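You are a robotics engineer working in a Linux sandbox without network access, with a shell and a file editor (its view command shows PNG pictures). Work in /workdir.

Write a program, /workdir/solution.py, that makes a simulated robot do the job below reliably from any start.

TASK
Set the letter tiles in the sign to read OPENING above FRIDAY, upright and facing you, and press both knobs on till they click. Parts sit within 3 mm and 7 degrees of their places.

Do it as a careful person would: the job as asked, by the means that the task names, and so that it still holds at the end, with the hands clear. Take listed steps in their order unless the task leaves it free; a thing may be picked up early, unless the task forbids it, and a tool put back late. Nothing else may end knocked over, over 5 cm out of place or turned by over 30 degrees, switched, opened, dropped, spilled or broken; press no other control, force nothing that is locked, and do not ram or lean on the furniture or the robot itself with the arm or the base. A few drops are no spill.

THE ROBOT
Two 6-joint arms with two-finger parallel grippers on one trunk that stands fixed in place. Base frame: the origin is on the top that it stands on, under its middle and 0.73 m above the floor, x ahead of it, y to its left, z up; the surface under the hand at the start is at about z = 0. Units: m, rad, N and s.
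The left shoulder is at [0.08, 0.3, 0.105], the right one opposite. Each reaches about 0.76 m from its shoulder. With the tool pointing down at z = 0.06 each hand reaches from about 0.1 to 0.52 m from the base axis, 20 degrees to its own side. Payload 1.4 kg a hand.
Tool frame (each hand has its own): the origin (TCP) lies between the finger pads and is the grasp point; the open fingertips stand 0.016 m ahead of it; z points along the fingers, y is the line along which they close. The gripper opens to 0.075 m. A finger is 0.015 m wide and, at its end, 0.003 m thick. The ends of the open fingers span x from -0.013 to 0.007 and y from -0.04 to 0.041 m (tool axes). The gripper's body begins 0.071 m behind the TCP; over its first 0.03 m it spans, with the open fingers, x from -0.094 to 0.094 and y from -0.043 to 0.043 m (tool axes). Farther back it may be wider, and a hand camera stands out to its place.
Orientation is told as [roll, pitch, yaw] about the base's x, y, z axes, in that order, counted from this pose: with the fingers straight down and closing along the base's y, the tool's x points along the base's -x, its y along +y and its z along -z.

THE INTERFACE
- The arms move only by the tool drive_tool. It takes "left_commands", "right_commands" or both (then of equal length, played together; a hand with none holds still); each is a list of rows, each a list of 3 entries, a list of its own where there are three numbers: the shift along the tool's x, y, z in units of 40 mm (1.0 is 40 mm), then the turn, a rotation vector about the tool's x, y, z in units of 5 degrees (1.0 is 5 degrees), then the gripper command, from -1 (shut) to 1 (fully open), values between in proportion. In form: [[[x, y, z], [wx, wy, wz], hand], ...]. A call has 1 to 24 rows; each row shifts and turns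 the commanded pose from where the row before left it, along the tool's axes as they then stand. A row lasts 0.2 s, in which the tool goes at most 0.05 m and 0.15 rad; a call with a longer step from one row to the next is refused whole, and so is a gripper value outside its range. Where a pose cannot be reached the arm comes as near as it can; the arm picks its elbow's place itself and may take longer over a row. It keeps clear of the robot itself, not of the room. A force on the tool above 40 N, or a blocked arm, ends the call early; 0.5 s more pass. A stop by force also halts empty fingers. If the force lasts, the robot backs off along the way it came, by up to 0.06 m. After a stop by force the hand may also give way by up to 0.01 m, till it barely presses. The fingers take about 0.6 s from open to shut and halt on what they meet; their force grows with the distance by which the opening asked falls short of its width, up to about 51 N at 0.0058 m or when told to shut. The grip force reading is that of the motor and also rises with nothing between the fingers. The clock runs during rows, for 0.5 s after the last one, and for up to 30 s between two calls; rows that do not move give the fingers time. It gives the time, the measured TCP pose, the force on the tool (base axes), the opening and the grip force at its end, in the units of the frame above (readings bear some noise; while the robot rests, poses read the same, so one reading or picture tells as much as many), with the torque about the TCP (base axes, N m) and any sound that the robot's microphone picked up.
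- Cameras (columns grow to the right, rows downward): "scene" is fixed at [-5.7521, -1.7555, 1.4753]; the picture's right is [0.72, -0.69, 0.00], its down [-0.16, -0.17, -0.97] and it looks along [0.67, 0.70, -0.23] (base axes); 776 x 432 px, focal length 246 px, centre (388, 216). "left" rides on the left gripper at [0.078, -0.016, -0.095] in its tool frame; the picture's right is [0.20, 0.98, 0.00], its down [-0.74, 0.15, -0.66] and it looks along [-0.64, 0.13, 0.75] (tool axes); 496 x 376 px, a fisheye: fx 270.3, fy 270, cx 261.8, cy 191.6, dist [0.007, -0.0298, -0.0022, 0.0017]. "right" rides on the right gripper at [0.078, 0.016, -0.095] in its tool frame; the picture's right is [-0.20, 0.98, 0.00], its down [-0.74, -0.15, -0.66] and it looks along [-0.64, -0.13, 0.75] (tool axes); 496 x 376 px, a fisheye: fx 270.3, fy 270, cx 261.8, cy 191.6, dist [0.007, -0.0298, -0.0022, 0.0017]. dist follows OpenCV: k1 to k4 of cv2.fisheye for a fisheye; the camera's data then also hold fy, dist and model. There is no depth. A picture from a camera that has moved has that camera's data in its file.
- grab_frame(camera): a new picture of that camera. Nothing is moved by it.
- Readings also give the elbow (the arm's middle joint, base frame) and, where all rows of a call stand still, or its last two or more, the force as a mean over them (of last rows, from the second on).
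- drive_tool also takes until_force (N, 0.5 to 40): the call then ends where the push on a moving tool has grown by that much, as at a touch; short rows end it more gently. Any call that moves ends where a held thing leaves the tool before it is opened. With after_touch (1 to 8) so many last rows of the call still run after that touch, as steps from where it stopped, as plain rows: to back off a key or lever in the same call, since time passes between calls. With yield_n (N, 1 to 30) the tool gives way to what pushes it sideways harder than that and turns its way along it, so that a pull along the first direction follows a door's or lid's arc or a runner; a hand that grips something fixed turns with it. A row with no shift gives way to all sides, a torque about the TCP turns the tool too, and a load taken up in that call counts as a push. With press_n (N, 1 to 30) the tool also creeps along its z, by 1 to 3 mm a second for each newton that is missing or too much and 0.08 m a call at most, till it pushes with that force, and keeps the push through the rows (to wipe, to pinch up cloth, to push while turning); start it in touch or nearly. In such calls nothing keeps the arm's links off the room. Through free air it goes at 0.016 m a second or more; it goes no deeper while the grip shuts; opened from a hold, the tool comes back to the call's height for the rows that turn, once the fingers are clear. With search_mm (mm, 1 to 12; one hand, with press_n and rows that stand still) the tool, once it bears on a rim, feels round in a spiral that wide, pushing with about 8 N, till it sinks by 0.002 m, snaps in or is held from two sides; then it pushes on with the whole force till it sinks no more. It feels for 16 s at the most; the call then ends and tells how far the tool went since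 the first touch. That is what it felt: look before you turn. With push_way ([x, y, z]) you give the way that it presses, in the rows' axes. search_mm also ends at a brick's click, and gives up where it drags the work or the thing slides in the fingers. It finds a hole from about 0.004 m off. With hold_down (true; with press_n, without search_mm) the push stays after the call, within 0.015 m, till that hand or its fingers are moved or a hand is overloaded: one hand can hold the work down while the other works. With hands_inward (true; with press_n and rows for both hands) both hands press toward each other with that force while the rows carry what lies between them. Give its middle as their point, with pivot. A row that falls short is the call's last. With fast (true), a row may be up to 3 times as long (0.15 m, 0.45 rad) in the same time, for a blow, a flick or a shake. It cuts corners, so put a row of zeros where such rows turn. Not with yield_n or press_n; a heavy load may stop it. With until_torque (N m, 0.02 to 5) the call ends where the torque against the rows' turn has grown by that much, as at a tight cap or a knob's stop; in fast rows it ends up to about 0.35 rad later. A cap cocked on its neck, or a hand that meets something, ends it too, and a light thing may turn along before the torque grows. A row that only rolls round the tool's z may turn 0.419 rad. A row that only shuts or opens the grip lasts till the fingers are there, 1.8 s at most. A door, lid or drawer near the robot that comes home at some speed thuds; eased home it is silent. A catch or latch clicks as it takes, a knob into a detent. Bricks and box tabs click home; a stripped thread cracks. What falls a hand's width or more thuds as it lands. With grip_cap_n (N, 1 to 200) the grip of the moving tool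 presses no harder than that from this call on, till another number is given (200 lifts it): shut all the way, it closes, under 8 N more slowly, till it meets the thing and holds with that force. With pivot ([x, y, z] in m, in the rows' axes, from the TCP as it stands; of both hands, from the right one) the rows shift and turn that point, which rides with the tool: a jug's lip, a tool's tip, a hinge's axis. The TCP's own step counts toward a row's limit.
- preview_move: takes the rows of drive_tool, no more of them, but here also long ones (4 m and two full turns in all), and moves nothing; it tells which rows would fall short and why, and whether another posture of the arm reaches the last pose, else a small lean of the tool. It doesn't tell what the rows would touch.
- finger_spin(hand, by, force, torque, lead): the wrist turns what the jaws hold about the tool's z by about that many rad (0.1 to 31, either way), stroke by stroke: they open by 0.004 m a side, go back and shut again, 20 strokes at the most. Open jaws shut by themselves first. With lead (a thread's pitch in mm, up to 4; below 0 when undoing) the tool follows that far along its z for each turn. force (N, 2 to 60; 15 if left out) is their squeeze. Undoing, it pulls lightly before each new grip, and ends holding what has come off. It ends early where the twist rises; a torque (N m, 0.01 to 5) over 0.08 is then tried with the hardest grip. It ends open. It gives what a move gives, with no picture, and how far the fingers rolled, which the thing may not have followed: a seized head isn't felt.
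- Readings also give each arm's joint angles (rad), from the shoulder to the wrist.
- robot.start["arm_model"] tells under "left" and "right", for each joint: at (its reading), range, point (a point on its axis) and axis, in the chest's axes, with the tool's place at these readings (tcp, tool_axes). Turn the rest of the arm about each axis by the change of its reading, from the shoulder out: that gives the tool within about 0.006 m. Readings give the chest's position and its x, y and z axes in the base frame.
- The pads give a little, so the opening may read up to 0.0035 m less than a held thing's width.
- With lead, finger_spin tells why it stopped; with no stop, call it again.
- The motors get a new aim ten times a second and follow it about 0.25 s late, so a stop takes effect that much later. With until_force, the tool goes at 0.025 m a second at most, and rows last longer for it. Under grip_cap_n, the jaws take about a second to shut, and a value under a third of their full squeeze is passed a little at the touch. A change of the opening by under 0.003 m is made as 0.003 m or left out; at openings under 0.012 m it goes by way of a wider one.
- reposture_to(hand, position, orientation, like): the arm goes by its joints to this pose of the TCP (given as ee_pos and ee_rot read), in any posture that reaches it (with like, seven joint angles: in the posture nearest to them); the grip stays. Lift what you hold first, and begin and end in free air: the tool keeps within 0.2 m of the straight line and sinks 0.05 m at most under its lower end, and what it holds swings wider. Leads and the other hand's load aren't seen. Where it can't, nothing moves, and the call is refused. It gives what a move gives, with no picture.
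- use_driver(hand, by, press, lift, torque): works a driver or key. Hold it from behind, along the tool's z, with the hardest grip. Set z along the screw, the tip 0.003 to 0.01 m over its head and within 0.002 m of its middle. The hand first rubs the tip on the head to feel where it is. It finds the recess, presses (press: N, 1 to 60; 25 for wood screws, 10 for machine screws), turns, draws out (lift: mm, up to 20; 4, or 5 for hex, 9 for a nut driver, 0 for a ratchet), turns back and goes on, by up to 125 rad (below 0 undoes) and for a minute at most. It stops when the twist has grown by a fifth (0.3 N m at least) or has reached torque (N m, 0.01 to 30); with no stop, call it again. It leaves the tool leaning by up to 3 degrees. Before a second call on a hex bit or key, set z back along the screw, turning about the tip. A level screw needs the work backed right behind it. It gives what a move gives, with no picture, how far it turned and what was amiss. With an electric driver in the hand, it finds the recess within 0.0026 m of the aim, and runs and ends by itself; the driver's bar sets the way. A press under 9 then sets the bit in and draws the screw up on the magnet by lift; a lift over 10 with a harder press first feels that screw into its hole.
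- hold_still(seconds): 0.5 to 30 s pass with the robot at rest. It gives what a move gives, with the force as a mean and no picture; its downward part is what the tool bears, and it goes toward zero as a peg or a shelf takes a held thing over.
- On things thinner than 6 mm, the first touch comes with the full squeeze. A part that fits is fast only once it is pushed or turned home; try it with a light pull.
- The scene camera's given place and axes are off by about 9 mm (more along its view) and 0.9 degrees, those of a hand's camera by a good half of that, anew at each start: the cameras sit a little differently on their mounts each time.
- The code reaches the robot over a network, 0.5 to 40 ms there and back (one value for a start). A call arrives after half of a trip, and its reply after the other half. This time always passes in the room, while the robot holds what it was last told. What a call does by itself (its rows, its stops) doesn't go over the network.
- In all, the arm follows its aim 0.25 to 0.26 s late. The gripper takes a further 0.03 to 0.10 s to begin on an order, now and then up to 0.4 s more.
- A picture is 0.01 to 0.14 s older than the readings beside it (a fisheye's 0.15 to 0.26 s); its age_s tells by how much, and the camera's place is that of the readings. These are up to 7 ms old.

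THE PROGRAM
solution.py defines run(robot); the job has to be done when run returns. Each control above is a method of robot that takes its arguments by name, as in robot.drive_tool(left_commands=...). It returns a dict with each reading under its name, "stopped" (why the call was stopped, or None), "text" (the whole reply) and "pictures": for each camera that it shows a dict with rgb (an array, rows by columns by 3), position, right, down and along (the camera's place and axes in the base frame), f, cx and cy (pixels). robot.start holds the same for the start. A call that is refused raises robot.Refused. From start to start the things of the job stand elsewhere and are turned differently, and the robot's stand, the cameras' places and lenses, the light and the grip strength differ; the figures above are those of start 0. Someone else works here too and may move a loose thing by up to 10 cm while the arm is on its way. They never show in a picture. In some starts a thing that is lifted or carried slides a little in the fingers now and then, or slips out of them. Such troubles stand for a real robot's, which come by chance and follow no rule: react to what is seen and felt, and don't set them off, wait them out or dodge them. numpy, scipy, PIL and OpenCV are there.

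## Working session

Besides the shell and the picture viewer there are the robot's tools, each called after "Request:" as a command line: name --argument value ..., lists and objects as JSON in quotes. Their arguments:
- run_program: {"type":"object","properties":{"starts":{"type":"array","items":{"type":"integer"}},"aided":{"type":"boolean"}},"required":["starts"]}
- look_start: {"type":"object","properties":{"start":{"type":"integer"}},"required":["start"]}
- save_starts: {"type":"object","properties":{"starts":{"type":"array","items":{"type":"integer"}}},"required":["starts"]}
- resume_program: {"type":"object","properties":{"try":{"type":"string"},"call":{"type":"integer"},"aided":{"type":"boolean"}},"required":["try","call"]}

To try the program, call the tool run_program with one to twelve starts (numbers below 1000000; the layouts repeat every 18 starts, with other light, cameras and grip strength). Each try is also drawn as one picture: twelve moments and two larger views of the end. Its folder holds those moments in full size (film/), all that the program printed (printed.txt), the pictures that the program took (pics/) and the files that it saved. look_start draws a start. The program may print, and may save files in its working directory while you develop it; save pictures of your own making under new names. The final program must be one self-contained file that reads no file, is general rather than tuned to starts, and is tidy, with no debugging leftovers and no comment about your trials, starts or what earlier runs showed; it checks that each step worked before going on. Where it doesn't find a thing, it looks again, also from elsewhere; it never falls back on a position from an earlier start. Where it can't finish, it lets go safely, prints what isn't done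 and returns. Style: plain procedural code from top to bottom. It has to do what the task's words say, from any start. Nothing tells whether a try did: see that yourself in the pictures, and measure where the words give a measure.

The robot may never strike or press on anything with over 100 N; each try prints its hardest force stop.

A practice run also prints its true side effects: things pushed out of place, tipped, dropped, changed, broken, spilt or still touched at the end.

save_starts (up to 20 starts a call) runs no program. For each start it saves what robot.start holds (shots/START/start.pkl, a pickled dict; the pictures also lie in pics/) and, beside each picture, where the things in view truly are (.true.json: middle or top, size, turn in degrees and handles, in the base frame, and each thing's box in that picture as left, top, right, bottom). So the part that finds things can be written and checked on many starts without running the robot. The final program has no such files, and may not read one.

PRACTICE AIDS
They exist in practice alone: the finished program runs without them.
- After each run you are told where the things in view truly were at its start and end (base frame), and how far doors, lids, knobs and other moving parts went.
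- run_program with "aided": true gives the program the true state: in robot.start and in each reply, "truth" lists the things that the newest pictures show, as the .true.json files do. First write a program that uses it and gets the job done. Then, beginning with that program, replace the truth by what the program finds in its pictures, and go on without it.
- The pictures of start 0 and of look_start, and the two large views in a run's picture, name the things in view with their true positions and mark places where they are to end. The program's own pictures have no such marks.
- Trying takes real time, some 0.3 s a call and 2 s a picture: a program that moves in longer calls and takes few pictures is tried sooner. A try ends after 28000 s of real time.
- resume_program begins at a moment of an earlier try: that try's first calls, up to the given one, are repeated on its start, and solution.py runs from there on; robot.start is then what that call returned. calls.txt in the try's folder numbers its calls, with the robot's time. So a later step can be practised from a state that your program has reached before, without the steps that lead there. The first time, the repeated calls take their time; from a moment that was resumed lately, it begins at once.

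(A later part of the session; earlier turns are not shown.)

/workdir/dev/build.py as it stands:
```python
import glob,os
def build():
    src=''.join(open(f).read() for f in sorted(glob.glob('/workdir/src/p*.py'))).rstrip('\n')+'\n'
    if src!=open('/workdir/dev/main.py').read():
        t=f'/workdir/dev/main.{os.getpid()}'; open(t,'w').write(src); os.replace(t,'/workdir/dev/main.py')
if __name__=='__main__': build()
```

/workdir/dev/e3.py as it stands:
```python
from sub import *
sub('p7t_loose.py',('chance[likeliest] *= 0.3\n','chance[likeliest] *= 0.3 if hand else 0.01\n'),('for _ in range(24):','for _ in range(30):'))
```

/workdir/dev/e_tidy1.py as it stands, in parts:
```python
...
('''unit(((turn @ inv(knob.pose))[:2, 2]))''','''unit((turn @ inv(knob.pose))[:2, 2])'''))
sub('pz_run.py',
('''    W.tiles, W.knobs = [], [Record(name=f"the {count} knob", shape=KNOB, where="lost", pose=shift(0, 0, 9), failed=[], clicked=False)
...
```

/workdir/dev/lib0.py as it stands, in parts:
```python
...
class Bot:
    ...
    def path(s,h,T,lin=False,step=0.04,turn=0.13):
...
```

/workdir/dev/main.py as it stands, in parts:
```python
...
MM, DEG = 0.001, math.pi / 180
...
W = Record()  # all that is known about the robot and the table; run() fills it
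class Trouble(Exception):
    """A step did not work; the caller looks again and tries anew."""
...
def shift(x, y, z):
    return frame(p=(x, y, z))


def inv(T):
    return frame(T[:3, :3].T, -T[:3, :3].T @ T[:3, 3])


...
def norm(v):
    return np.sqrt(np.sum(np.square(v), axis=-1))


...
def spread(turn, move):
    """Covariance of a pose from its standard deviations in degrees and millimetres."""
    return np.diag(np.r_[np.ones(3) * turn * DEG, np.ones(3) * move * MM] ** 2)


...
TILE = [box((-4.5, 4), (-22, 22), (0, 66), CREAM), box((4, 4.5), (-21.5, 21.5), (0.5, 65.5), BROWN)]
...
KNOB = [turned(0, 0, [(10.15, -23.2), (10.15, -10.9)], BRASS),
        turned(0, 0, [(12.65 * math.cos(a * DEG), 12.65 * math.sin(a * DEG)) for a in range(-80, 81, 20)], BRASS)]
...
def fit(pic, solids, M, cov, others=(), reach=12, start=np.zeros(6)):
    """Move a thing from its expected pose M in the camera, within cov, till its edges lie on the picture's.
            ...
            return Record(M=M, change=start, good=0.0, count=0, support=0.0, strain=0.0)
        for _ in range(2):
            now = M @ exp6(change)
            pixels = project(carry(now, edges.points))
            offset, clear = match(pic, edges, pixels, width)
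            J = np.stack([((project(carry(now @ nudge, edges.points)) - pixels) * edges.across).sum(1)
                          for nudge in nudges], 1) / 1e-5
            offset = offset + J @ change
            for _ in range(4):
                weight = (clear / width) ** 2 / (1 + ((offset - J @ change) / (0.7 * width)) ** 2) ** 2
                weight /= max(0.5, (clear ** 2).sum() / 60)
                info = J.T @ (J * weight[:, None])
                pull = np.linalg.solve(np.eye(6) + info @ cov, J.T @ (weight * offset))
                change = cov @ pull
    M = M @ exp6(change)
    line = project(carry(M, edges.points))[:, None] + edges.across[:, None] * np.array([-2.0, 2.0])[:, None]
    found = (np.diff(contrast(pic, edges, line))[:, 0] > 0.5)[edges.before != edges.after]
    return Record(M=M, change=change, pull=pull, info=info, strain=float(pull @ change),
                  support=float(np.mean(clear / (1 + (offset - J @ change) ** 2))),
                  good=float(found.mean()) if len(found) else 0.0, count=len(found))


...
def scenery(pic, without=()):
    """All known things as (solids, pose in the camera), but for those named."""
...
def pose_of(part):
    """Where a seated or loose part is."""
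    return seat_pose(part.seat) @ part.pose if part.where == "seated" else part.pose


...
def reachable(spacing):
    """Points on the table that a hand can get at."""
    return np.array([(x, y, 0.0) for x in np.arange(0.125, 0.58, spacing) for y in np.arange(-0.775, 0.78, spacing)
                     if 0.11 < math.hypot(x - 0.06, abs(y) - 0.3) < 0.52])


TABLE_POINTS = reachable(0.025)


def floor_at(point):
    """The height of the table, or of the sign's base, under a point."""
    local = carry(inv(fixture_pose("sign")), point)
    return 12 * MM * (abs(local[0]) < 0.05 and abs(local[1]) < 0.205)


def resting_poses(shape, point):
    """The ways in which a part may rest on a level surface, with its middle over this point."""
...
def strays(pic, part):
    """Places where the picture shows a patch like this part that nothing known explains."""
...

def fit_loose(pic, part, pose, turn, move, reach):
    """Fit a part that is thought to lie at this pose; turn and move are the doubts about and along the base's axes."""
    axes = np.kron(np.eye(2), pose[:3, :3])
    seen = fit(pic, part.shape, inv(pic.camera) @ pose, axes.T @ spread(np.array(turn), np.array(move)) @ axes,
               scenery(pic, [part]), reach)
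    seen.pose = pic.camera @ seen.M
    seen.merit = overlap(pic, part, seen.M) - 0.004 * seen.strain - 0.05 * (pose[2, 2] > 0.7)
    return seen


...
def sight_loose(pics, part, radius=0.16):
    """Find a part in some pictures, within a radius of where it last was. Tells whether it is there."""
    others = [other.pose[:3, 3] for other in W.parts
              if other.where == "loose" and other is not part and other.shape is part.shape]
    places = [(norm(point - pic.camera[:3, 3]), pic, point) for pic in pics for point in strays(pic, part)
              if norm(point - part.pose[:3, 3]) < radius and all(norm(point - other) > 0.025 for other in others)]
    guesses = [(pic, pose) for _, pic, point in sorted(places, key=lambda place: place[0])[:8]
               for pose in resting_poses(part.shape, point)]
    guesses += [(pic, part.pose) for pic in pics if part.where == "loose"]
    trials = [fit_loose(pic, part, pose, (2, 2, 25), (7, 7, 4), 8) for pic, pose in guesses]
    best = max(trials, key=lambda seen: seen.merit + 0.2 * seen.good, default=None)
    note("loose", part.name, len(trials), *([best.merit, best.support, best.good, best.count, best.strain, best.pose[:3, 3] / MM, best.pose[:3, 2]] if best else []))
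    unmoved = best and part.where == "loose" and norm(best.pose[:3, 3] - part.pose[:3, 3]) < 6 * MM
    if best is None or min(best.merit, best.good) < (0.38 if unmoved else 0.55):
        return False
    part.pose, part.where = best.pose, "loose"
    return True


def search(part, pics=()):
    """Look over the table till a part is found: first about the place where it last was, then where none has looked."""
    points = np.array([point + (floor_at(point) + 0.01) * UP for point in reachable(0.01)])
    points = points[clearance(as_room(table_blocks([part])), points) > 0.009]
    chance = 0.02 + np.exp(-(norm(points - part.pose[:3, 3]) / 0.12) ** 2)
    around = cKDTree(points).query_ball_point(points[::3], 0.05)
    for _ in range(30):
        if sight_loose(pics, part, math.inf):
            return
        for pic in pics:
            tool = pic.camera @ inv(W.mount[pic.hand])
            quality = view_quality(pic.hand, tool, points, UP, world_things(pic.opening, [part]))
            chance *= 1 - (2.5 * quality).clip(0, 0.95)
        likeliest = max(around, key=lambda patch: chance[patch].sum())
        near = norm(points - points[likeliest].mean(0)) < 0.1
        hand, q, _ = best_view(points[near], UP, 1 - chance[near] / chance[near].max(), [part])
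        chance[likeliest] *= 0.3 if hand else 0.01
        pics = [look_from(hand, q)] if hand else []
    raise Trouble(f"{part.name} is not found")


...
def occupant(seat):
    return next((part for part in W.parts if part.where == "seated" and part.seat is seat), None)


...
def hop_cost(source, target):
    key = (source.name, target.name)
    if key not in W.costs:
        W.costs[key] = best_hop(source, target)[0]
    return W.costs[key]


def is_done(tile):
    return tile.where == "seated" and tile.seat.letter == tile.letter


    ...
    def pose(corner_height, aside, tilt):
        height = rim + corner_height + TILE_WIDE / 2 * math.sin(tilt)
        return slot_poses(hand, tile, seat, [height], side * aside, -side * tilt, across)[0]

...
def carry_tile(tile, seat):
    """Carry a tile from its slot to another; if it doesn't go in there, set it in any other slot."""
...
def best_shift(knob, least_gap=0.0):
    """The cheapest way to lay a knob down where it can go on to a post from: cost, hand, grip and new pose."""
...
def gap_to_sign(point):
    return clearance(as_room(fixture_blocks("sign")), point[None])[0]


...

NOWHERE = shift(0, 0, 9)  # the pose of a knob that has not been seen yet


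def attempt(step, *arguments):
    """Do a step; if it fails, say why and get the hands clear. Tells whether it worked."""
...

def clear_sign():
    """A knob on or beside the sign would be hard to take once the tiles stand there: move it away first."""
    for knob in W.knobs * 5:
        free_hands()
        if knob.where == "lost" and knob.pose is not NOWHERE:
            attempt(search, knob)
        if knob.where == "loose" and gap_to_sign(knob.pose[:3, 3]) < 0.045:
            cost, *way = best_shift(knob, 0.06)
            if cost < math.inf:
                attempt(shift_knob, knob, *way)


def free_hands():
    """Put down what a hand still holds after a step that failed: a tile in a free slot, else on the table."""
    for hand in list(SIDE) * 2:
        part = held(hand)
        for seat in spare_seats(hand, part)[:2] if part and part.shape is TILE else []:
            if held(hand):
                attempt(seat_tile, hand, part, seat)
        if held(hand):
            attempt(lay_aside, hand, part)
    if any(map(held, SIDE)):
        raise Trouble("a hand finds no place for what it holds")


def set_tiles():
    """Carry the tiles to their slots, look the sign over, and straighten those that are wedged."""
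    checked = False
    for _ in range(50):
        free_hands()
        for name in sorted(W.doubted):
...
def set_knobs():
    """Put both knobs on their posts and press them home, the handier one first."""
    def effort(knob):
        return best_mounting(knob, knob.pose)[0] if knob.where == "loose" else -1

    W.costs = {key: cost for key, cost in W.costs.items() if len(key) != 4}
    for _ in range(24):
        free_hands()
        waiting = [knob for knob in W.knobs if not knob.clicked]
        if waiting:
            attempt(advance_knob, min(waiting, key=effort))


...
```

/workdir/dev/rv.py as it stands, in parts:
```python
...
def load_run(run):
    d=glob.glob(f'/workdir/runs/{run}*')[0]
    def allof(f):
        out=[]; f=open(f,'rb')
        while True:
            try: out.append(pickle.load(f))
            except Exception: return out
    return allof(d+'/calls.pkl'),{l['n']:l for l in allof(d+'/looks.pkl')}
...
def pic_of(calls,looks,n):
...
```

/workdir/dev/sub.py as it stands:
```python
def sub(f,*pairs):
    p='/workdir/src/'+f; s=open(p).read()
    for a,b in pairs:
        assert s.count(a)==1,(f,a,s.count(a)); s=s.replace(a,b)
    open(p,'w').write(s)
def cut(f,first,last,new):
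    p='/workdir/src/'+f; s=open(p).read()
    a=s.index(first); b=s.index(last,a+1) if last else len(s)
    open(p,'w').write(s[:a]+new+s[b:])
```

```bash
cd /workdir/dev; cp main.py main_old.py; cat > e4.py <<'EOF'
from sub import *
cut('p7t_loose.py','def fit_loose','    seen.pose =','''def fit_loose(pic, part, pose, turn, move):
    """Fit a part that is thought to lie at this pose, give or take some degrees and millimetres in the level."""
    rise = 1.5 if floor_at(pose[:3, 3]) else 0.6 * move
    axes = np.kron(np.eye(2), pose[:3, :3])
    cov = axes.T @ spread(np.array([2, 2, turn]), np.array([move, move, rise])) @ axes
    seen = fit(pic, part.shape, inv(pic.camera) @ pose, cov, scenery(pic, [part]), 8)
''')
sub('p7t_loose.py',
('''    guesses += [(pic, part.pose) for pic in pics if part.where == "loose"]
    trials = [fit_loose(pic, part, pose, (2, 2, 25), (7, 7, 4), 8) for pic, pose in guesses]
''','''    trials = [fit_loose(pic, part, pose, 25, 7) for pic, pose in guesses]
    if part.where == "loose":
        trials += [fit_loose(pic, part, part.pose, turn, move) for pic in pics for turn, move in ((25, 7), (8, 3))]
'''),
('''TABLE_POINTS = reachable(0.025)
''','''TABLE_POINTS = reachable(0.025)
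NOWHERE = shift(0, 0, 9)  # the pose of a part of which there is no trace
'''),
('''    raise Trouble(f"{part.name} is not found")''','''    part.pose = NOWHERE
    raise Trouble(f"{part.name} is not found")'''))
sub('pz_run.py',('''NOWHERE = shift(0, 0, 9)  # the pose of a knob that has not been seen yet


''',''))
cut('pz_run.py','def clear_sign','def free_hands','''def clear_sign():
    """A knob on or beside the sign is hard to take while the tiles stand there: move it away first."""
    for knob in W.knobs * 8:
        free_hands()
        if knob.where == "lost" and knob.pose is not NOWHERE:
            attempt(search, knob)
        if knob.where == "loose" and gap_to_sign(knob.pose[:3, 3]) < 0.045:
            cost, *way = best_shift(knob, 0.06)
            if cost < math.inf:
                attempt(shift_knob, knob, *way)
            else:
                make_room(knob)
                knob.where = "lost"


def make_room(knob):
    """Take the sign's tile that is most in the way of reaching for a knob back to a holder, if there is one."""
    def distance(tile):
        return norm((pose_of(tile)[:2, 3] - knob.pose[:2, 3] + (0.02, 0)))

    near = [tile for tile in W.tiles if is_done(tile) and distance(tile) < 0.11]
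    if near:
        tile = min(near, key=distance)
        seat = min((seat for seat in W.seats if not occupant(seat) and seat.fixture != "sign"),
                   key=lambda seat: hop_cost(tile.seat, seat))
        if hop_cost(tile.seat, seat) < math.inf:
            carry_tile(tile, seat)


''')
sub('pz_run.py',('norm((pose_of(tile)[:2, 3] - knob.pose[:2, 3] + (0.02, 0)))','norm(pose_of(tile)[:2, 3] - knob.pose[:2, 3] + (0.02, 0))'),
('''    for _ in range(24):
        free_hands()
        waiting = [knob for knob in W.knobs if not knob.clicked]
        if waiting:
            attempt(advance_knob, min(waiting, key=effort))
''','''    failures = {knob.name: 0 for knob in W.knobs}
    for _ in range(24):
        free_hands()
        waiting = [knob for knob in W.knobs if not knob.clicked and failures[knob.name] < 4]
        if waiting:
            knob = min(waiting, key=effort)
            failures[knob.name] += not attempt(advance_knob, knob)
'''),
('''        clear_sign()
        set_tiles()
        set_knobs()
        set_tiles()
''','''        for _ in range(4):
            if not all(knob.clicked for knob in W.knobs):
                clear_sign()
                set_tiles()
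                set_knobs()
        set_tiles()
'''))
EOF
python3 e4.py; python3 final.py
cat > t61.py <<'EOF'
"""Old and new sight_loose on logged close looks."""
from st import *
import main, main_old, re, os
main_old.W=W; main_old.KNOB=KNOB; main_old.TILE=TILE
for d in sorted(glob.glob('/workdir/runs/02[0-3]_start*'))[int(sys.argv[1])::2]:
    if not os.path.exists(d+'/log.txt'): continue
    L=[l for l in open(d+'/log.txt') if ' loose the' in l and re.search(r'knob (\d+) 0',l)]
    if not L: continue
    calls,looks=load_run(os.path.basename(d))
    for l in L[:14]:
        n=int(l.split()[0]); name=' '.join(l.split()[2:5])
        if n not in looks: continue
        pic=pic_of(calls,looks,n); part=[p for p in W.parts if p.name==name][0]
        if part.where!='loose': continue
        p0=part.pose.copy(); out=[]
        for m in (main_old,main):
            part.pose=p0.copy(); ok=m.sight_loose([pic],part); out.append((ok,part.pose.copy()))
        dp=norm(out[0][1][:3,3]-out[1][1][:3,3])/MM; da=math.degrees(math.acos(min(1,out[0][1][:3,2]@out[1][1][:3,2])))
        flag=dp>2 or da>6 or out[0][0]!=out[1][0]
        print('DIFF' if flag else 'same',os.path.basename(d),n,out[0][0],out[1][0],round(dp,1),round(da),*([(x[:3,3]/MM).round(1) for x in (p0,out[0][1],out[1][1])]+[round(math.degrees(math.atan2(x[1,2],x[0,2]))) for x in (p0,out[0][1],out[1][1])] if flag else []),flush=True)
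EOF
(timeout 550 python3 t61.py 0 > /tmp/a.txt & timeout 550 python3 t61.py 1 > /tmp/b.txt; wait); cat /tmp/a.txt /tmp/b.txt | grep -c same;  cat /tmp/a.txt /tmp/b.txt | grep DIFF
```

```text
undefined set()
lines 2456 longest 120 over 120: 0
368
DIFF 020_start139 65 True True 5.9 2 [ 305.  -297.6   25. ] [ 300.4 -296.8   28.1] [ 305.5 -296.4   25.2] -110 -112 -110
DIFF 020_start139 70 True True 1.5 9 [ 297.9 -295.6   27.8] [ 298.4 -295.6   25.4] [ 298.  -295.5   26.8] -108 -115 -105
DIFF 021_start157 49 True True 4.4 2 [ 304.8 -298.4   24.9] [ 300.8 -297.4   27.7] [ 304.4 -298.7   25.3] -112 -112 -110
DIFF 023_start175 65 True True 7.6 7 [ 306.5 -300.    23.4] [ 301.5 -298.4   28.2] [ 307.7 -300.2   24. ] -111 -115 -109
DIFF 023_start175 70 True True 11.2 36 [ 301.1 -297.8   27.2] [ 311.2 -299.2   23.3] [ 300.4 -297.3   25.9] -111 -135 -99
DIFF 021_start154 49 True True 0.9 40 [ 404.4 -252.3   14.6] [ 407.6 -252.4   10.6] [ 408.2 -252.4   10. ] 24 39 -1
DIFF 021_start160 47 False True 0.6 4 [306.7   0.2  25.6] [306.7   0.2  25.6] [306.6  -0.4  25.5] -95 -95 -99
DIFF 021_start160 53 True True 2.3 6 [306.6   0.9  23.4] [303.   -0.6  27.1] [304.   -0.3  25.1] -94 -100 -106
DIFF 021_start160 58 True True 2.6 9 [301.9   0.2  26.7] [304.    0.   24.7] [301.6  -0.3  25.7] -93 -101 -91
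DIFF 023_start166 44 True True 3.5 1 [ 288.  -267.9   22.9] [ 287.9 -267.6   27. ] [ 287.8 -266.4   23.7] -122 -123 -122
```

```bash
cd /workdir/dev; cat > t59.py <<'EOF'
from st import *
import main
for run,ns in (('021_start154',(44,46,49)),('021_start160',(47,53,58)),('023_start173',(436,438,440))):
  calls,looks=load_run(run)
  for n in ns:
    if n not in looks: continue
    pic=pic_of(calls,looks,n); part=min([p for p in W.parts if p.shape is KNOB and p.where=='loose'],key=lambda p:norm(p.pose[:3,3]-pic.camera[:3,3]))
    yaw=lambda x: round(math.degrees(math.atan2(x[1,2],x[0,2])))
    print(run,n,'before',(part.pose[:3,3]/MM).round(1),yaw(part.pose))
    gs=[(pose,'new',(25,7)) for point in strays(pic,part) if norm(point-part.pose[:3,3])<0.16 for pose in resting_poses(KNOB,point)]
    R=[(k,fit_loose(pic,part,pose,*cov)) for pose,k,cov in gs+[(part.pose,'old',(25,7)),(part.pose,'tight',(8,3))]]
    for k,s in sorted(R[:-2],key=lambda r:-r[1].merit-0.2*r[1].good)[:2]+R[-2:]:
        print('  ',k,round(s.merit+0.2*s.good,3),round(s.merit,2),round(s.good,2),round(s.support,2),round(s.strain,1),s.count,(s.pose[:3,3]/MM).round(1),yaw(s.pose))
EOF
python3 t59.py; grep -n -B8 -A3 "lies otherwise" ../runs/023_start173/log.txt | cut -c1-150
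```

```text
021_start154 44 before [ 406.2 -252.9   11.9] 22
   new 1.065 0.87 0.98 0.34 0.9 94 [ 405.1 -252.7   12.9] 24
   new 1.064 0.87 0.98 0.34 1.2 94 [ 405.1 -252.8   12.9] 24
   old 1.069 0.87 0.98 0.34 0.1 94 [ 405.2 -252.8   12.8] 24
   tight 1.07 0.87 0.98 0.34 0.3 94 [ 405.4 -252.7   12.4] 24
021_start154 46 before [ 405.2 -252.8   12.8] 24
   new 1.078 0.88 0.99 0.3 1.0 83 [ 404.4 -252.3   14.6] 24
   new 1.077 0.88 0.99 0.3 1.4 83 [ 404.4 -252.3   14.6] 24
   old 1.079 0.88 0.99 0.3 0.2 83 [ 404.4 -252.3   14.6] 24
   tight 1.077 0.88 0.99 0.3 0.5 83 [ 404.9 -252.3   14. ] 24
021_start154 49 before [ 404.4 -252.3   14.6] 24
   new 0.784 0.59 0.95 0.22 2.0 41 [ 408.2 -252.4   10. ] -1
   new 0.781 0.59 0.98 0.21 1.8 43 [ 407.7 -252.5   10.4] 39
   old 0.783 0.58 1.0 0.27 0.1 43 [ 402.6 -253.    14.9] 20
   tight 0.782 0.58 1.0 0.25 0.2 44 [ 403.3 -253.    14.4] 24
021_start160 47 before [306.7   0.2  25.6] -95
   new 0.573 0.5 0.36 0.12 1.0 59 [309.2  12.1  24.5] 65
   new 0.569 0.49 0.38 0.21 1.2 56 [306.2  -0.4  24.6] -95
   old 0.575 0.49 0.42 0.21 0.0 53 [306.6  -0.4  25.5] -99
   tight 0.574 0.5 0.37 0.22 0.0 54 [306.6  -0.5  25.6] -95
021_start160 53 before [306.6   0.9  23.4] -94
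   new 0.877 0.74 0.69 0.12 1.7 94 [304.   -0.3  25.1] -106
   new 0.876 0.74 0.66 0.16 0.3 90 [305.7  -0.9  25. ] -97
   old 0.866 0.73 0.66 0.14 0.2 92 [307.5  -1.2  23.7] -99
   tight 0.858 0.74 0.6 0.13 0.6 91 [307.1  -1.1  23.9] -96
021_start160 58 before [301.9   0.2  26.7] -93
   new 0.0 0.0 0.0 0.0 0.0 0 [371.    9.1  12.5] 0
   new 0.0 0.0 0.0 0.0 0.0 0 [369.8  11.9  12.5] 45
   old 0.833 0.72 0.55 0.15 0.3 60 [299.   -1.   26.2] -95
   tight 0.857 0.73 0.61 0.17 0.5 59 [301.6  -0.3  25.7] -91
023_start173 440 before [420.2  34.8  14. ] -84
   new 1.092 0.89 1.0 0.42 1.6 72 [420.8 -25.1  10.1] -88
   new 1.081 0.88 1.0 0.43 5.1 74 [420.9 -25.5   9.9] -87
   old -0.0 -0.0 0.0 0.02 0.0 100 [420.4  35.1  14. ] -84
   tight -0.0 -0.0 0.0 0.01 0.0 100 [420.3  34.9  14. ] -84
830- 436    move [-0.2 -3.5 -5.6 3.4 0.0 0.7] [-0.5 -2.5 -6.6 3.8 0.1 -0.1] [-0.0 1.4 -5.5 4.1 -0.0 -0.0]
831- 438    move [-0.30 0.34 -0.57 0.65 -0.00 0.12] [0.2 1.3 -1.5 1.1 0.1 -0.6] [-0.0 1.3 -6.1 4.8 -0.0 -0.0]
832- 438 costs inf 0.73
833- 438 PRINT the second knob: to a better place with the left hand
834- 438 (0, 0, 0, 14) [152.8 22.2 12.5]
835- 439    move [0.26 -0.13 -0.23 -0.27 0.06 -0.06] [-0.2 1.1 0.7 0.4 0.8 0.5] [-11.6 16.7 3.7 18.9 2.1 3.8]
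836- 440   look sign 0.57 left 0.98
837- 440 loose the second knob 10 0.89 0.43 1.00 74 1.78 [420.8 -25.2 10.0] [0.04 -0.99 0.09]
838: 440 PRINT the second knob lies otherwise than thought; trying anew
839- 441    move [0.15 0.36 -0.10 0.23 -0.13 -0.03] [-0.2 -1.2 -1.2 0.8 0.6 0.5] [0.0 -1.6 -0.8 0.3 0.1 0.0]
840- 441 costs 0.92 inf
841- 441 PRINT the second knob: to the right post with the right hand
```

```bash
cd /workdir/dev; cat > e5.py <<'EOF'
from sub import *
sub('p7t_loose.py',
('''    if part.where == "loose":
        trials += [fit_loose(pic, part, part.pose, turn, move) for pic in pics for turn, move in ((25, 7), (8, 3))]
''','''    for pic in pics if part.where == "loose" else []:
        trials += [fit_loose(pic, part, part.pose, 25, 7), fit_loose(pic, part, part.pose, 8, 3)]
        trials[-1].merit += 0.03  # most likely it still lies as it did
'''))
EOF
python3 e5.py; python3 build.py; grep PRINT ../runs/023_start166/log.txt | cut -c1-100; awk '$1>=240 && $1<=300' ../runs/023_start166/log.txt | cut -c1-170
```

```text
  42 PRINT the second knob: to a better place with the right hand
  64 PRINT tile P: from right 1.2 to sign 2.6 with the right hand
  82 PRINT tile P: from sign 2.6 to sign 1.2 with the right hand
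 101 PRINT tile F: from right 2.2 to sign 2.6 with the right hand
 121 PRINT tile F: from sign 2.6 to sign 2.1 with the right hand
 141 PRINT tile N: from right 2.3 to sign 1.6 with the right hand
 160 PRINT tile E: from right 2.1 to sign 2.6 with the right hand
 180 PRINT tile E: from sign 2.6 to sign 1.3 with the right hand
 200 PRINT tile Y: from right 1.1 to sign 2.6 with the right hand
 222 PRINT tile I: from right 1.4 to sign 1.5 with the right hand
 246 PRINT tile A: from left 1.3 to sign 2.5 with the left hand
 266 PRINT tile A does not pass its neighbours; trying anew
 352 PRINT tile N: from left 1.2 to sign 1.4 with the left hand
 372 PRINT tile N does not pass its neighbours; trying anew
 392 PRINT tile D: from left 1.1 to sign 2.4 with the left hand
 412 PRINT tile I: from left 1.4 to sign 2.3 with the left hand
 431 PRINT tile G: from left 2.2 to sign 2.2 with the left hand
 451 PRINT tile G: from sign 2.2 to sign 1.7 with the right hand
 474 PRINT tile R: from left 2.1 to sign 2.2 with the left hand
 494 PRINT tile O: from left 2.3 to sign 1.1 with the left hand
 519 PRINT the second knob: to the left post with the right hand
 534 PRINT the second knob slipped out of the right hand; trying anew
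 537 PRINT the first knob: to the left post with the left hand
 596 PRINT the second knob: to the right post with the right hand
 648 PRINT The sign is set and both knobs have clicked.
 240    move [0.17 0.06 -0.30 0.34 0.38 0.43] [-0.25 -0.98 0.27 -0.41 -0.40 -0.38] [0.00 0.00 0.25 0.00 -0.28 0.00]
 240   hover [0.20 0.62 0.98 0.35] [6.4 -0.1 0.2 -0.1 4.0 20.1]
 241    move [-0.10 -0.16 0.35 0.31 0.61 -0.02] [0.4 0.8 -1.2 1.0 1.1 0.7] [2.4 1.2 -0.8 0.5 2.9 2.3]
 241   entered [2.0 1.3 8.8] [3.7 -0.2 0.1] [-2.5 -1.1 -1.9]
 242    move [0.04 0.10 0.61 -0.60 0.03 -0.24] [0.5 1.1 -0.6 0.4 1.2 0.6] [2.6 1.5 0.0 0.0 3.6 1.9]
 242   pushed [-0.0 -0.3 0.5 0.9 0.6 2.4] [-2.5 -1.5 -0.3]
 243   slide 0.75 1.64 0.32
 243   held 0.93 0.31 0.31 1.13
 243   look sign 0.65 right 1.00
 245    move [-0.08 -0.08 -0.03 0.38 0.15 -0.45] [-0.5 0.9 -1.5 1.2 -0.4 0.4] [0.0 0.2 -4.0 3.8 -0.0 0.0]
 246   look sign 0.62
 246   seated tile I 0.77 0.28 [-0.43 0.18 0.03 0.16 0.13 0.45]
 246 PRINT tile A: from left 1.3 to sign 2.5 with the left hand
 247    move [0.57 -0.36 0.55 -0.52 0.07 0.14] [-0.1 -1.1 -0.9 0.5 0.7 -0.6] [-54.0 -14.1 -4.4 4.6 0.6 -113.1]
 248    move [0.08 0.10 -0.58 -0.16 -0.13 0.21] [0.5 1.2 0.3 -1.0 -0.9 -0.5] [25.1 16.1 5.7 -21.4 -24.4 -54.3]
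 249   look left 0.83 sign 0.76
 249   seated tile A 0.90 0.23 [-0.04 -0.25 -0.69 0.31 0.07 -0.01]
 249 pick left tile A [-0.1 2.2 -2.2]
 250    move [-0.20 -0.09 0.10 -0.07 0.10 -0.19] [0.4 1.0 0.7 -1.0 0.8 0.5] [-0.0 0.4 3.2 -3.6 -0.0 -0.0]
 251   look left 0.53 sign 0.87
 251   seated tile A 0.71 0.24 [-0.05 -0.24 -0.45 0.03 0.15 -0.19]
 251 pick left tile A [-2.1 -0.1 -1.0]
 252    move [0.00 0.00 -0.06 -0.14 -0.44 -0.21] [0.4 1.0 0.7 -1.1 0.5 0.4] [0.00 0.00 0.00 -0.43 0.36 0.00]
 252 pick left tile A [-0.2 1.4 -1.5]
 254   slide 1.00 0.56 0.50
 254   held 0.80 0.16 0.16 -1.92
 254   look left 0.82 sign 0.88
 255    move [-0.03 -0.01 -0.41 0.41 -0.18 0.28] [0.3 1.0 -1.5 1.0 0.4 -0.4] [0.0 0.6 -4.3 3.7 0.0 0.0]
 257    move [-0.48 -0.27 0.24 0.54 -0.17 -0.60] [0.2 1.1 -1.1 -0.7 -1.0 0.2] [0.0 58.1 -59.0 -9.1 -12.2 0.0]
 258   slide 24.25 0.74 0.70
 258   held 0.70 0.23 0.24 -1.71
 258   look sign 0.92 right 0.79
 258 seat left tile A sign 2.5 [-0.2 -0.5 0.4 -1.9 -2.0 87.2]
 259    move [-0.02 0.68 0.90 0.33 0.89 0.12] [-0.4 -0.8 1.4 -0.7 -0.1 -0.5] [-0.6 -3.5 9.7 -5.7 -0.7 -0.8]
 260    move [-0.0 2.3 1.1 -0.2 0.8 -0.6] [-0.4 1.3 2.0 -1.1 1.4 0.2] [-0.0 -1.3 8.5 -5.4 0.9 0.1]
 261   slide 2.75 0.84 0.51
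 261   held 0.76 0.24 0.24 -1.78
 261   look sign 0.91 right 0.70
 262    move [-0.2 0.6 0.3 1.3 0.2 -0.1] [-0.5 1.8 -0.9 2.2 0.7 -0.7] [-0.2 3.1 -4.8 5.1 0.7 -0.9]
 263    move [-0.1 2.8 -0.3 1.7 0.2 -0.1] [-0.6 1.8 0.6 0.7 0.8 -0.7] [-0.1 -1.2 7.7 -4.2 0.2 -0.1]
 264   slide 1.00 0.65 0.48
 264   held 0.70 0.22 0.22 -2.15
 264   look sign 0.91 right 0.70
 265    move [0.2 2.4 0.5 0.0 0.1 -0.2] [0.6 3.9 -0.6 1.5 0.7 0.5] [0.3 4.6 -3.5 2.8 0.4 0.3]
 266   slide 1.00 0.68 0.64
 266   held 0.70 0.23 0.22 -2.36
 266   look sign 0.93 right 0.69
 266 PRINT tile A does not pass its neighbours; trying anew
 267    move [0.00 -0.65 0.26 -0.92 -0.39 -0.05] [-0.4 -1.7 -0.8 0.6 -1.1 0.4] [-0.0 -0.5 -2.1 0.6 -0.1 0.0]
 268   slide 0.75 0.87 0.82
 268   held 0.60 0.18 0.18 -0.34
 268   look sign 0.95 right 0.85
 269    move [0.2 -0.3 -1.4 0.4 0.1 0.1] [-0.3 1.2 -0.5 -0.5 -0.6 -0.6] [0.0 1.0 7.0 -2.6 -0.1 -0.7]
 270   slide 21.75 0.77 0.61
 270   held 0.72 0.24 0.24 -1.16
 270   look sign 0.94 right 0.84
 270 seat left tile A sign 2.5 [1.0 0.5 -0.1 0.4 6.5 79.3]
 271    move [-0.31 -0.29 -0.22 -0.07 -0.27 -0.17] [0.3 -1.6 0.2 -0.9 0.4 0.5] [0.2 -3.1 7.5 -5.6 0.1 0.3]
 272    move [0.24 -0.86 0.97 -0.83 0.02 0.36] [-0.3 -2.3 1.3 -1.7 -0.7 -0.3] [-0.3 -2.4 7.6 -5.9 -0.3 -0.1]
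 273    move [0.3 0.4 0.8 -1.7 -0.1 -0.2] [-0.3 -1.1 1.1 -2.6 -0.9 0.5] [-1.0 -6.6 15.2 -14.0 -2.9 0.5]
 274   slide 22.00 0.58 0.55
 274   held 0.60 0.20 0.20 -0.54
 274   look sign 0.93 right 0.76
 274   hover [0.6 3.1 7.6 0.8] [-5.2 0.2 0.4 0.5 0.5 28.2]
 275    move [0.2 0.9 0.3 -1.1 -0.2 -0.3] [-0.1 -0.3 1.4 -3.2 -1.1 0.3] [0.0 0.0 2.0 -2.7 -0.6 0.0]
 275   hover [0.4 3.1 7.4 0.0] [-6.0 0.3 0.6 0.2 0.6 28.1]
 276    move [0.3 0.5 0.6 -1.4 0.2 -0.1] [0.0 0.2 2.0 -3.9 -0.9 0.2] [0.0 0.0 2.0 -2.7 -0.5 0.0]
 276   hover [0.3 3.0 6.5 0.7] [-6.7 0.7 0.6 -0.0 0.4 27.1]
 277    move [0.00 0.97 -0.23 -0.62 -0.29 0.00] [0.0 2.3 1.0 -3.6 -1.2 0.2] [0.00 0.91 0.00 -0.91 -0.46 0.00]
 277   hover [0.7 2.6 6.1 0.8] [-6.8 0.7 0.5 -0.5 -0.1 26.8]
 278    move [0.00 0.85 0.00 -0.83 -0.17 0.00] [0.0 3.0 1.0 -3.8 -1.4 0.2] [0.00 0.85 0.00 -0.83 -0.28 0.00]
 279    move [0.2 1.6 1.3 -1.3 1.0 -0.3] [0.7 3.6 0.3 -0.7 1.6 -0.9] [0.8 3.6 -5.9 5.0 1.6 -0.1]
 279   entered [-0.9 -0.4 27.4] [-4.8 0.2 -0.1] [-2.8 7.7 6.1]
 280   slide 21.75 0.67 0.49
 280   held 0.60 0.20 0.20 -1.27
 280   look sign 0.94 right 0.96
 280   blocked 28.52 8.00
 281    move [0.5 -0.0 0.0 -1.0 -0.2 -0.1] [-0.1 -1.3 1.1 -3.6 -1.1 0.5] [-1.4 -8.4 14.3 -13.2 -3.9 0.7]
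 282   slide -1.25 0.62 0.51
 282   held 0.60 0.18 0.19 -0.57
 282   look sign 0.94 right 0.91
 282   hover [0.7 6.3 1.1 1.0] [-7.0 0.5 0.6 0.5 0.3 27.8]
 283    move [0.00 0.29 -0.45 -0.56 -0.69 -0.07] [-0.1 -1.1 0.6 -4.2 -1.8 0.4] [0.0 0.0 0.0 -1.1 -0.9 0.0]
 283   hover [0.3 5.4 0.4 0.6] [-7.4 0.5 0.5 0.1 -0.5 28.6]
 284    move [0.09 0.00 -0.22 -0.75 -0.24 0.00] [-0.0 -1.1 0.4 -4.6 -2.0 0.4] [0.00 0.00 0.00 -0.92 -0.64 0.00]
 284   hover [0.9 5.5 1.2 0.5] [-7.5 0.8 0.4 -0.7 -0.5 27.8]
 285    move [0.00 0.00 0.00 -0.92 -0.38 -0.14] [-0.0 -1.1 0.4 -5.1 -2.4 0.3] [0.0 0.0 0.0 -1.0 -0.5 0.0]
 285   hover [1.2 4.8 1.0 0.3] [-7.7 1.0 0.5 -1.0 -1.2 28.1]
 286    move [0.00 0.00 0.00 -0.94 -0.22 0.14] [-0.0 -1.1 0.4 -5.5 -2.3 0.4] [0.00 0.00 0.00 -0.94 -0.34 0.00]
 287    move [0.3 1.0 0.7 -0.4 1.0 -0.2] [0.7 3.0 -0.4 -0.7 1.4 -0.8] [1.0 4.6 -7.8 6.8 2.1 -0.2]
 287   entered [-0.3 -0.3 28.8] [-5.5 0.2 -0.1] [-3.9 5.9 3.8]
 288   slide 22.00 0.69 0.51
 288   held 0.59 0.20 0.21 -0.89
 288   look sign 0.94 right 0.96
 288   blocked 28.52 8.00
 289    move [0.13 -0.36 0.41 -0.85 0.20 -0.02] [-0.3 -1.7 1.5 -4.8 -1.2 0.6] [-1.2 -6.8 12.9 -11.4 -3.0 0.4]
 290   slide 22.00 0.64 0.55
 290   held 0.60 0.20 0.21 -0.50
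 290   look sign 0.95 right 0.98
 290   hover [0.5 2.9 0.2 0.7] [-5.3 0.5 0.1 0.5 -0.5 28.5]
 291    move [0.00 0.40 -0.68 0.15 -0.24 -0.14] [-0.3 -1.3 0.7 -4.6 -1.6 0.5] [0.00 0.00 0.00 -0.53 -0.24 0.00]
 291   hover [0.4 2.3 0.3 0.3] [-5.7 0.4 0.2 0.6 -0.9 29.1]
 292    move [0.18 0.00 -0.11 -0.29 0.23 0.00] [-0.2 -1.3 0.5 -4.9 -1.4 0.6] [0.00 0.00 0.00 -0.41 0.00 0.43]
 292   hover [0.4 2.7 0.0 0.2] [-5.8 0.8 0.7 0.7 -0.6 28.7]
 293    move [0.00 0.00 -0.06 -0.29 -0.32 -0.45] [-0.2 -1.3 0.5 -5.2 -1.7 -1.1] [0.00 0.00 0.00 -0.40 -0.44 -0.62]
 293   hover [0.4 2.3 0.1 0.1] [-5.9 0.7 0.5 0.7 -1.0 28.6]
 294    move [0.00 0.23 -0.33 -0.19 -0.04 -0.03] [-0.2 -1.1 0.1 -5.4 -1.8 -1.1] [0.00 0.00 0.00 -0.36 -0.33 -0.43]
 295    move [0.24 0.94 1.00 -0.74 0.95 -0.19] [0.7 3.0 -0.0 -1.4 1.3 -1.0] [0.8 3.7 -6.1 5.1 1.6 -0.1]
 295   entered [0.5 -0.3 28.8] [-4.4 0.3 -0.1] [-3.3 7.0 4.3]
 296   slide 22.00 0.64 0.52
 296   held 0.58 0.22 0.22 -0.30
 296   look sign 0.95 right 0.93
 296   blocked 28.95 8.00
 297    move [0.35 -0.04 -0.05 -0.31 0.15 -0.01] [-0.2 -1.5 1.1 -5.0 -1.3 0.6] [-1.0 -7.1 13.3 -11.6 -2.9 0.5]
 298   slide 22.00 0.62 0.47
 298   held 0.56 0.20 0.21 -1.07
 298   look sign 0.94 right 0.91
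 298   hover [1.4 2.9 0.2 0.3] [-5.7 0.3 0.3 0.4 -0.5 28.5]
 299    move [0.09 0.29 -0.56 0.13 -0.46 0.00] [-0.1 -1.2 0.5 -4.9 -1.9 0.6] [0.00 0.00 0.00 -0.38 -0.63 0.00]
 299   hover [1.6 2.8 0.1 0.0] [-6.0 0.3 0.3 0.6 -0.5 28.6]
 300    move [0.18 0.00 0.00 -0.23 -0.26 -0.14] [0.0 -1.2 0.5 -5.1 -2.2 0.5] [0.00 0.00 0.00 -0.35 -0.67 0.00]
 300   hover [1.8 2.4 0.3 0.2] [-6.2 0.7 0.4 0.8 -0.9 29.0]
```

```bash
cd /workdir/dev; python3 rv.py 023_start166 "[261,280,339]" ro; awk '$1>=320 && $1<=392' ../runs/023_start166/log.txt | grep -v "slide\|held\|look " | cut -c1-150 | head -70
```

```text
 320   blocked 28.26 8.00
 321    move [-0.2 -0.4 1.2 0.9 0.3 0.4] [0.3 1.7 0.2 2.1 1.6 -0.5] [1.3 16.4 -32.6 23.4 3.7 -0.3]
 322   hover [0.9 9.0 4.5 1.9] [6.1 -0.6 -0.6 0.7 -3.7 33.0]
 323    move [-0.2 -1.3 3.1 -0.5 0.3 0.0] [0.2 0.6 3.4 1.6 1.8 -0.5] [0.0 0.2 0.0 1.7 0.9 0.0]
 323   hover [0.5 6.5 3.9 1.1] [6.9 -0.9 -0.5 0.4 -1.1 32.7]
 324    move [-0.26 0.44 -0.40 0.36 -0.19 0.00] [0.0 1.0 1.6 2.0 1.6 -0.5] [0.00 0.00 0.46 0.94 0.67 0.00]
 324   hover [1.3 1.3 2.5 0.2] [8.2 -1.2 -0.5 -1.1 4.1 32.0]
 325    move [0.00 0.64 -0.80 0.57 0.08 0.00] [0.0 1.6 0.8 2.5 1.7 -0.5] [0.00 0.00 0.40 0.00 0.48 0.00]
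 325 wrist stop left [65.4 59.2 20.7 79.0 82.7 -22.8] [0.0 1.6 0.8 2.5 1.7 -0.5]
 325   hover [0.2 0.3 2.6 0.3] [8.3 -1.5 -0.3 0.1 5.2 32.3]
 326    move [0.1 0.2 0.2 -1.1 -0.5 -0.3] [-0.3 -1.7 1.5 -5.0 -2.0 0.4] [-1.6 -11.2 23.0 -14.6 -3.8 0.0]
 326   entered [-0.1 2.6 17.5] [4.8 0.0 0.5] [2.4 -2.8 3.5]
 327    move [0.4 2.2 0.9 -0.2 0.2 -0.1] [-0.1 0.2 2.3 -4.6 -1.3 0.3] [0.0 -10.9 24.9 -18.8 -0.3 0.0]
 327   pushed [-2.3 -2.8 0.7 -0.0 4.4 20.0] [1.0 0.0 7.0]
 328    move [0.3 2.9 -0.1 -1.1 0.2 -0.1] [0.1 4.2 1.5 -5.7 -1.3 0.2] [0.0 3.1 0.0 -1.6 -0.6 0.0]
 328   pushed [-2.8 -2.2 0.7 0.0 2.6 18.5] [-2.9 8.5 10.3]
 329   blocked 19.70 8.00
 330    move [0.16 -0.46 -0.47 -0.53 -0.46 0.25] [-0.3 -2.3 0.9 -5.4 -2.2 0.8] [-0.9 -6.0 11.4 -10.9 -2.9 0.6]
 331   hover [0.5 7.3 7.7 1.5] [-4.5 0.1 0.3 0.4 3.1 20.6]
 332    move [0.18 -0.51 -0.34 -0.67 -0.58 -0.14] [-0.1 -2.8 0.6 -6.0 -2.8 0.6] [0.00 -0.74 0.00 -0.96 -0.86 0.00]
 332   hover [0.8 7.5 7.1 1.2] [-4.8 0.3 0.5 0.6 3.4 21.2]
 333    move [0.09 -0.48 -0.28 -0.71 -0.68 0.00] [-0.1 -3.3 0.3 -6.7 -3.5 0.6] [0.00 -0.66 0.00 -0.99 -0.96 0.00]
 333   hover [0.7 7.1 6.7 1.0] [-5.0 0.5 0.4 0.5 3.1 21.6]
 334    move [0.2 0.0 -1.1 0.0 -0.5 0.0] [0.0 -3.0 -1.7 -6.2 -3.5 0.6] [0.0 0.0 -1.1 0.0 -0.9 0.0]
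 334   hover [0.8 7.1 6.4 0.8] [-5.2 0.7 0.4 0.6 3.1 21.9]
 335    move [0.18 0.00 -0.06 -0.86 -0.52 -0.07] [0.1 -3.0 -1.8 -7.1 -3.7 0.6] [0.0 0.0 -1.1 0.0 -0.9 0.0]
 336    move [-0.2 0.1 0.9 -1.0 -0.5 -0.1] [0.3 1.5 -0.4 -0.1 0.7 -0.8] [0.8 3.7 -6.2 5.1 1.6 -0.1]
 336   entered [-0.2 3.1 19.6] [-2.8 -0.3 0.1] [-3.2 5.0 0.3]
 337    move [0.0 1.2 2.1 -2.9 0.0 0.4] [0.3 2.7 0.9 -1.7 0.7 1.0] [0.0 4.5 -3.7 1.9 0.0 0.9]
 337   pushed [-0.8 1.0 0.6 -0.7 2.7 18.1] [-2.1 7.0 4.7]
 338    move [-0.2 1.0 2.3 -1.6 0.2 -0.4] [0.2 2.8 3.6 -6.7 0.9 0.3] [0.0 0.0 5.1 -5.4 0.0 0.4]
 338   pushed [-2.6 0.6 1.0 -0.7 -4.0 15.8] [-0.5 2.5 14.2]
 339   blocked 16.51 8.00
 340    move [0.56 -0.08 -0.23 -0.28 0.07 -0.06] [-0.0 -2.7 1.1 -6.1 -2.4 0.6] [-1.6 -9.4 18.0 -15.8 -4.0 0.6]
 341   hover [1.0 4.6 2.8 0.9] [-7.1 0.5 0.4 0.8 -1.7 26.4]
 342    move [0.18 -0.08 -0.23 -0.38 -0.20 0.00] [0.1 -2.7 0.8 -6.5 -2.8 0.6] [0.00 -0.20 0.00 -0.67 -0.72 0.00]
 342   hover [0.8 4.1 2.4 0.6] [-7.4 0.8 0.3 0.7 -2.1 26.8]
 343    move [0.00 -0.05 -0.17 -0.37 -0.35 0.00] [0.1 -2.8 0.7 -6.8 -3.1 0.6] [0.00 -0.17 0.00 -0.60 -0.63 0.00]
 343   hover [0.2 3.3 2.0 0.3] [-7.7 0.9 0.1 -0.1 -2.8 27.4]
 344    move [0.18 -0.14 -0.11 -0.42 0.06 0.00] [0.2 -2.9 0.5 -7.2 -3.0 0.6] [0.00 -0.14 0.00 -0.53 -0.34 0.00]
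 344   hover [0.1 3.4 2.2 0.1] [-7.9 1.2 0.1 -0.0 -2.7 27.1]
 345    move [0.00 0.13 -0.51 -0.08 -0.37 -0.14] [0.2 -2.8 0.0 -7.3 -3.4 0.4] [0.00 -0.16 0.00 -0.53 -0.37 0.00]
 346    move [-0.23 -0.22 0.59 0.14 0.20 0.28] [0.3 1.2 -0.6 0.6 1.3 -0.5] [1.0 4.5 -7.8 6.8 2.1 -0.2]
 346   entered [-0.6 -1.7 17.7] [-4.5 -0.2 -0.6] [-3.4 4.3 -0.8]
 347    move [-0.2 1.2 1.3 -1.1 0.3 0.0] [0.2 2.7 0.0 -0.3 1.4 -0.5] [0.0 5.6 -6.6 5.6 0.3 0.0]
 347   pushed [-1.7 1.2 -0.6 -1.7 -2.5 15.4] [-3.7 5.4 2.9]
 348    move [0.0 1.9 0.4 -0.3 0.4 -0.5] [0.2 4.2 0.4 -5.9 1.8 -0.9] [0.0 2.2 0.0 -0.3 0.7 0.0]
 348   pushed [-1.7 1.2 -0.1 -0.8 -3.4 15.0] [-2.6 5.7 9.5]
 351    move [-0.14 -0.35 0.05 -0.52 -0.68 0.63] [0.4 1.4 -1.1 0.9 0.7 -0.2] [-0.0 1.4 -6.2 4.9 -0.0 -0.0]
 352   seated tile A 1.00 0.37 [-0.13 0.19 -0.13 -0.40 -0.14 0.16]
 352 PRINT tile N: from left 1.2 to sign 1.4 with the left hand
 353    move [-0.3 0.0 -0.7 2.9 1.9 -0.1] [-0.60 0.98 0.57 -0.62 -0.88 -0.78] [-77.9 12.8 8.9 -16.3 -26.9 -42.2]
 354   seated tile N 0.95 0.36 [-0.07 -0.25 -0.42 -0.11 0.26 -0.11]
 354 pick left tile N [5.2 -10.6 -0.3]
 355    move [-0.0 0.1 -0.5 2.1 -0.6 -0.1] [-0.4 1.1 0.5 -0.7 0.8 0.5] [-0.0 0.4 3.2 -3.6 -0.0 -0.0]
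 356   seated tile N 0.75 0.28 [-0.01 -0.45 -0.44 0.06 0.17 -0.16]
 356 pick left tile N [4.4 -0.4 -1.5]
 357    move [0.0 1.2 0.0 -1.0 1.5 0.0] [-0.43 -0.64 0.48 0.89 -0.85 0.52] [0.0 -0.3 0.0 1.0 -0.4 0.0]
 357 pick left tile N [-5.4 -2.6 6.5]
 358    move [0.0 0.0 0.0 2.1 -0.8 -0.1] [-0.4 1.0 0.5 -0.9 0.8 0.4] [0.0 1.2 0.0 -1.0 1.5 0.0]
 358 pick left tile N [9.1 -1.2 1.1]
 359    move [0.1 -0.2 -0.1 -0.7 1.0 -0.1] [-0.4 0.9 0.4 1.1 -1.1 0.3] [0.0 0.0 0.0 2.1 -0.7 0.0]
 362    move [0.05 -0.01 0.11 -0.28 0.29 -0.16] [-0.4 0.8 -1.0 0.9 -0.8 0.5] [0.0 0.6 -4.2 3.6 0.0 0.0]
 363    move [-0.15 0.29 -0.27 0.64 -0.54 -0.32] [0.3 1.4 -1.4 0.7 0.6 0.3] [67.4 36.1 -53.1 2.3 11.5 31.9]
 364 seat left tile N sign 1.4 [-0.1 -2.6 0.5 1.1 -1.2 88.0]
 365    move [-0.1 0.8 -0.4 3.8 1.3 0.1] [-0.4 -1.6 0.6 -1.1 -0.9 -0.6] [-1.0 -2.8 12.7 -8.1 -2.5 -0.5]
 367    move [-0.1 -1.0 1.6 -0.6 -0.5 0.1] [-0.41 0.34 0.42 -0.15 0.50 0.64] [-0.2 1.5 -5.8 8.1 1.2 0.1]
 368    move [-0.0 0.3 0.5 3.2 1.1 -0.2] [-0.4 -2.1 1.5 -1.8 -1.2 0.4] [-0.0 -3.4 10.1 -6.6 -0.5 0.1]
 370    move [-0.01 -0.22 0.81 0.30 -0.11 0.05] [0.43 0.76 -0.01 0.53 0.74 0.63] [0.4 4.4 -10.8 10.0 1.3 0.2]
 371    move [-0.2 0.5 0.1 3.6 1.4 -0.1] [0.3 -1.9 1.1 -1.4 -0.9 0.5] [0.0 -3.0 9.9 -6.0 -0.1 0.1]
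```

View /tmp/v.png

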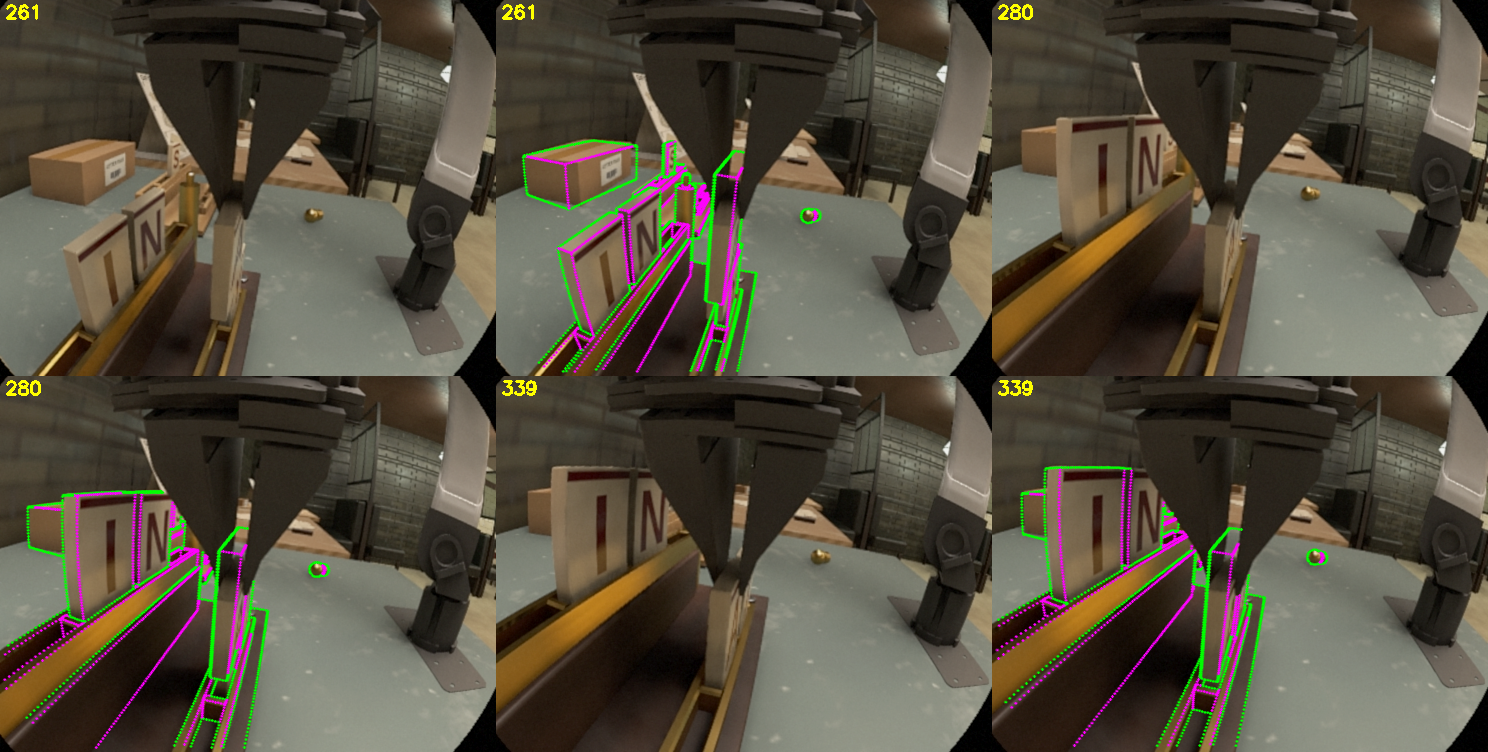

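```bash
cd /workdir; grep -H "slide" runs/01[6-9]_start*/log.txt runs/02*_start*/log.txt | awk '{d=$(NF-2); a=$(NF-1); b=$NF; n++; if (d>4||d<-3) {c=(a>0.4 && a>1.7*b)?"ACC":"rej"; split($1,p,"/"); key=p[2]; print key,$2,d,a,b,c}} END {print n}' | awk '{k=$1; if(k!=pk){printf "\n%s: ",k}; pk=k; printf "%s:%s(%s/%s%s) ",$2,$3,$4,$5,($6=="ACC"?"*":"")}' | cut -c1-420 | tail -60
```

```text
023_start165: 91:4.25(1.71/0.30*) 168:11.25(1.14/0.17*) 
023_start166: 74:4.50(1.62/0.46*) 258:24.25(0.74/0.70) 270:21.75(0.77/0.61) 274:22.00(0.58/0.55) 280:21.75(0.67/0.49) 288:22.00(0.69/0.51) 290:22.00(0.64/0.55) 296:22.00(0.64/0.52) 298:22.00(0.62/0.47) 304:22.25(0.53/0.48) 314:21.75(0.77/0.70) 320:21.75(0.70/0.45) 331:20.75(0.72/0.51) 339:17.25(0.72/0.43) 341:17.25(0.80/0.59) 349:17.00(0.97/0.36*) 437:4.50(0.80/0.22*) 
023_start168: 205:-8.00(1.24/0.75) 208:-8.00(3.48/1.87*) 219:10.00(2.20/1.20*) 
023_start169: 190:5.75(2.26/0.39*) 230:-8.00(1.67/1.09) 327:4.50(1.57/0.49*) 348:10.25(0.80/0.25*) 
023_start170: 113:5.25(1.25/0.31*) 206:7.25(2.24/0.28*) 
023_start171: 145:6.00(1.36/0.26*) 
023_start172: 251:10.00(1.49/0.25*) 461:4.25(0.56/0.18*) 
023_start174: 187:6.75(1.87/0.32*) 246:6.75(1.34/0.17*) 270:4.50(1.88/0.21*) 359:4.50(2.54/0.23*) 
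023_start175: 219:-8.00(1.16/0.18*) 222:11.75(2.77/0.85*) 
861: :(/) 
```

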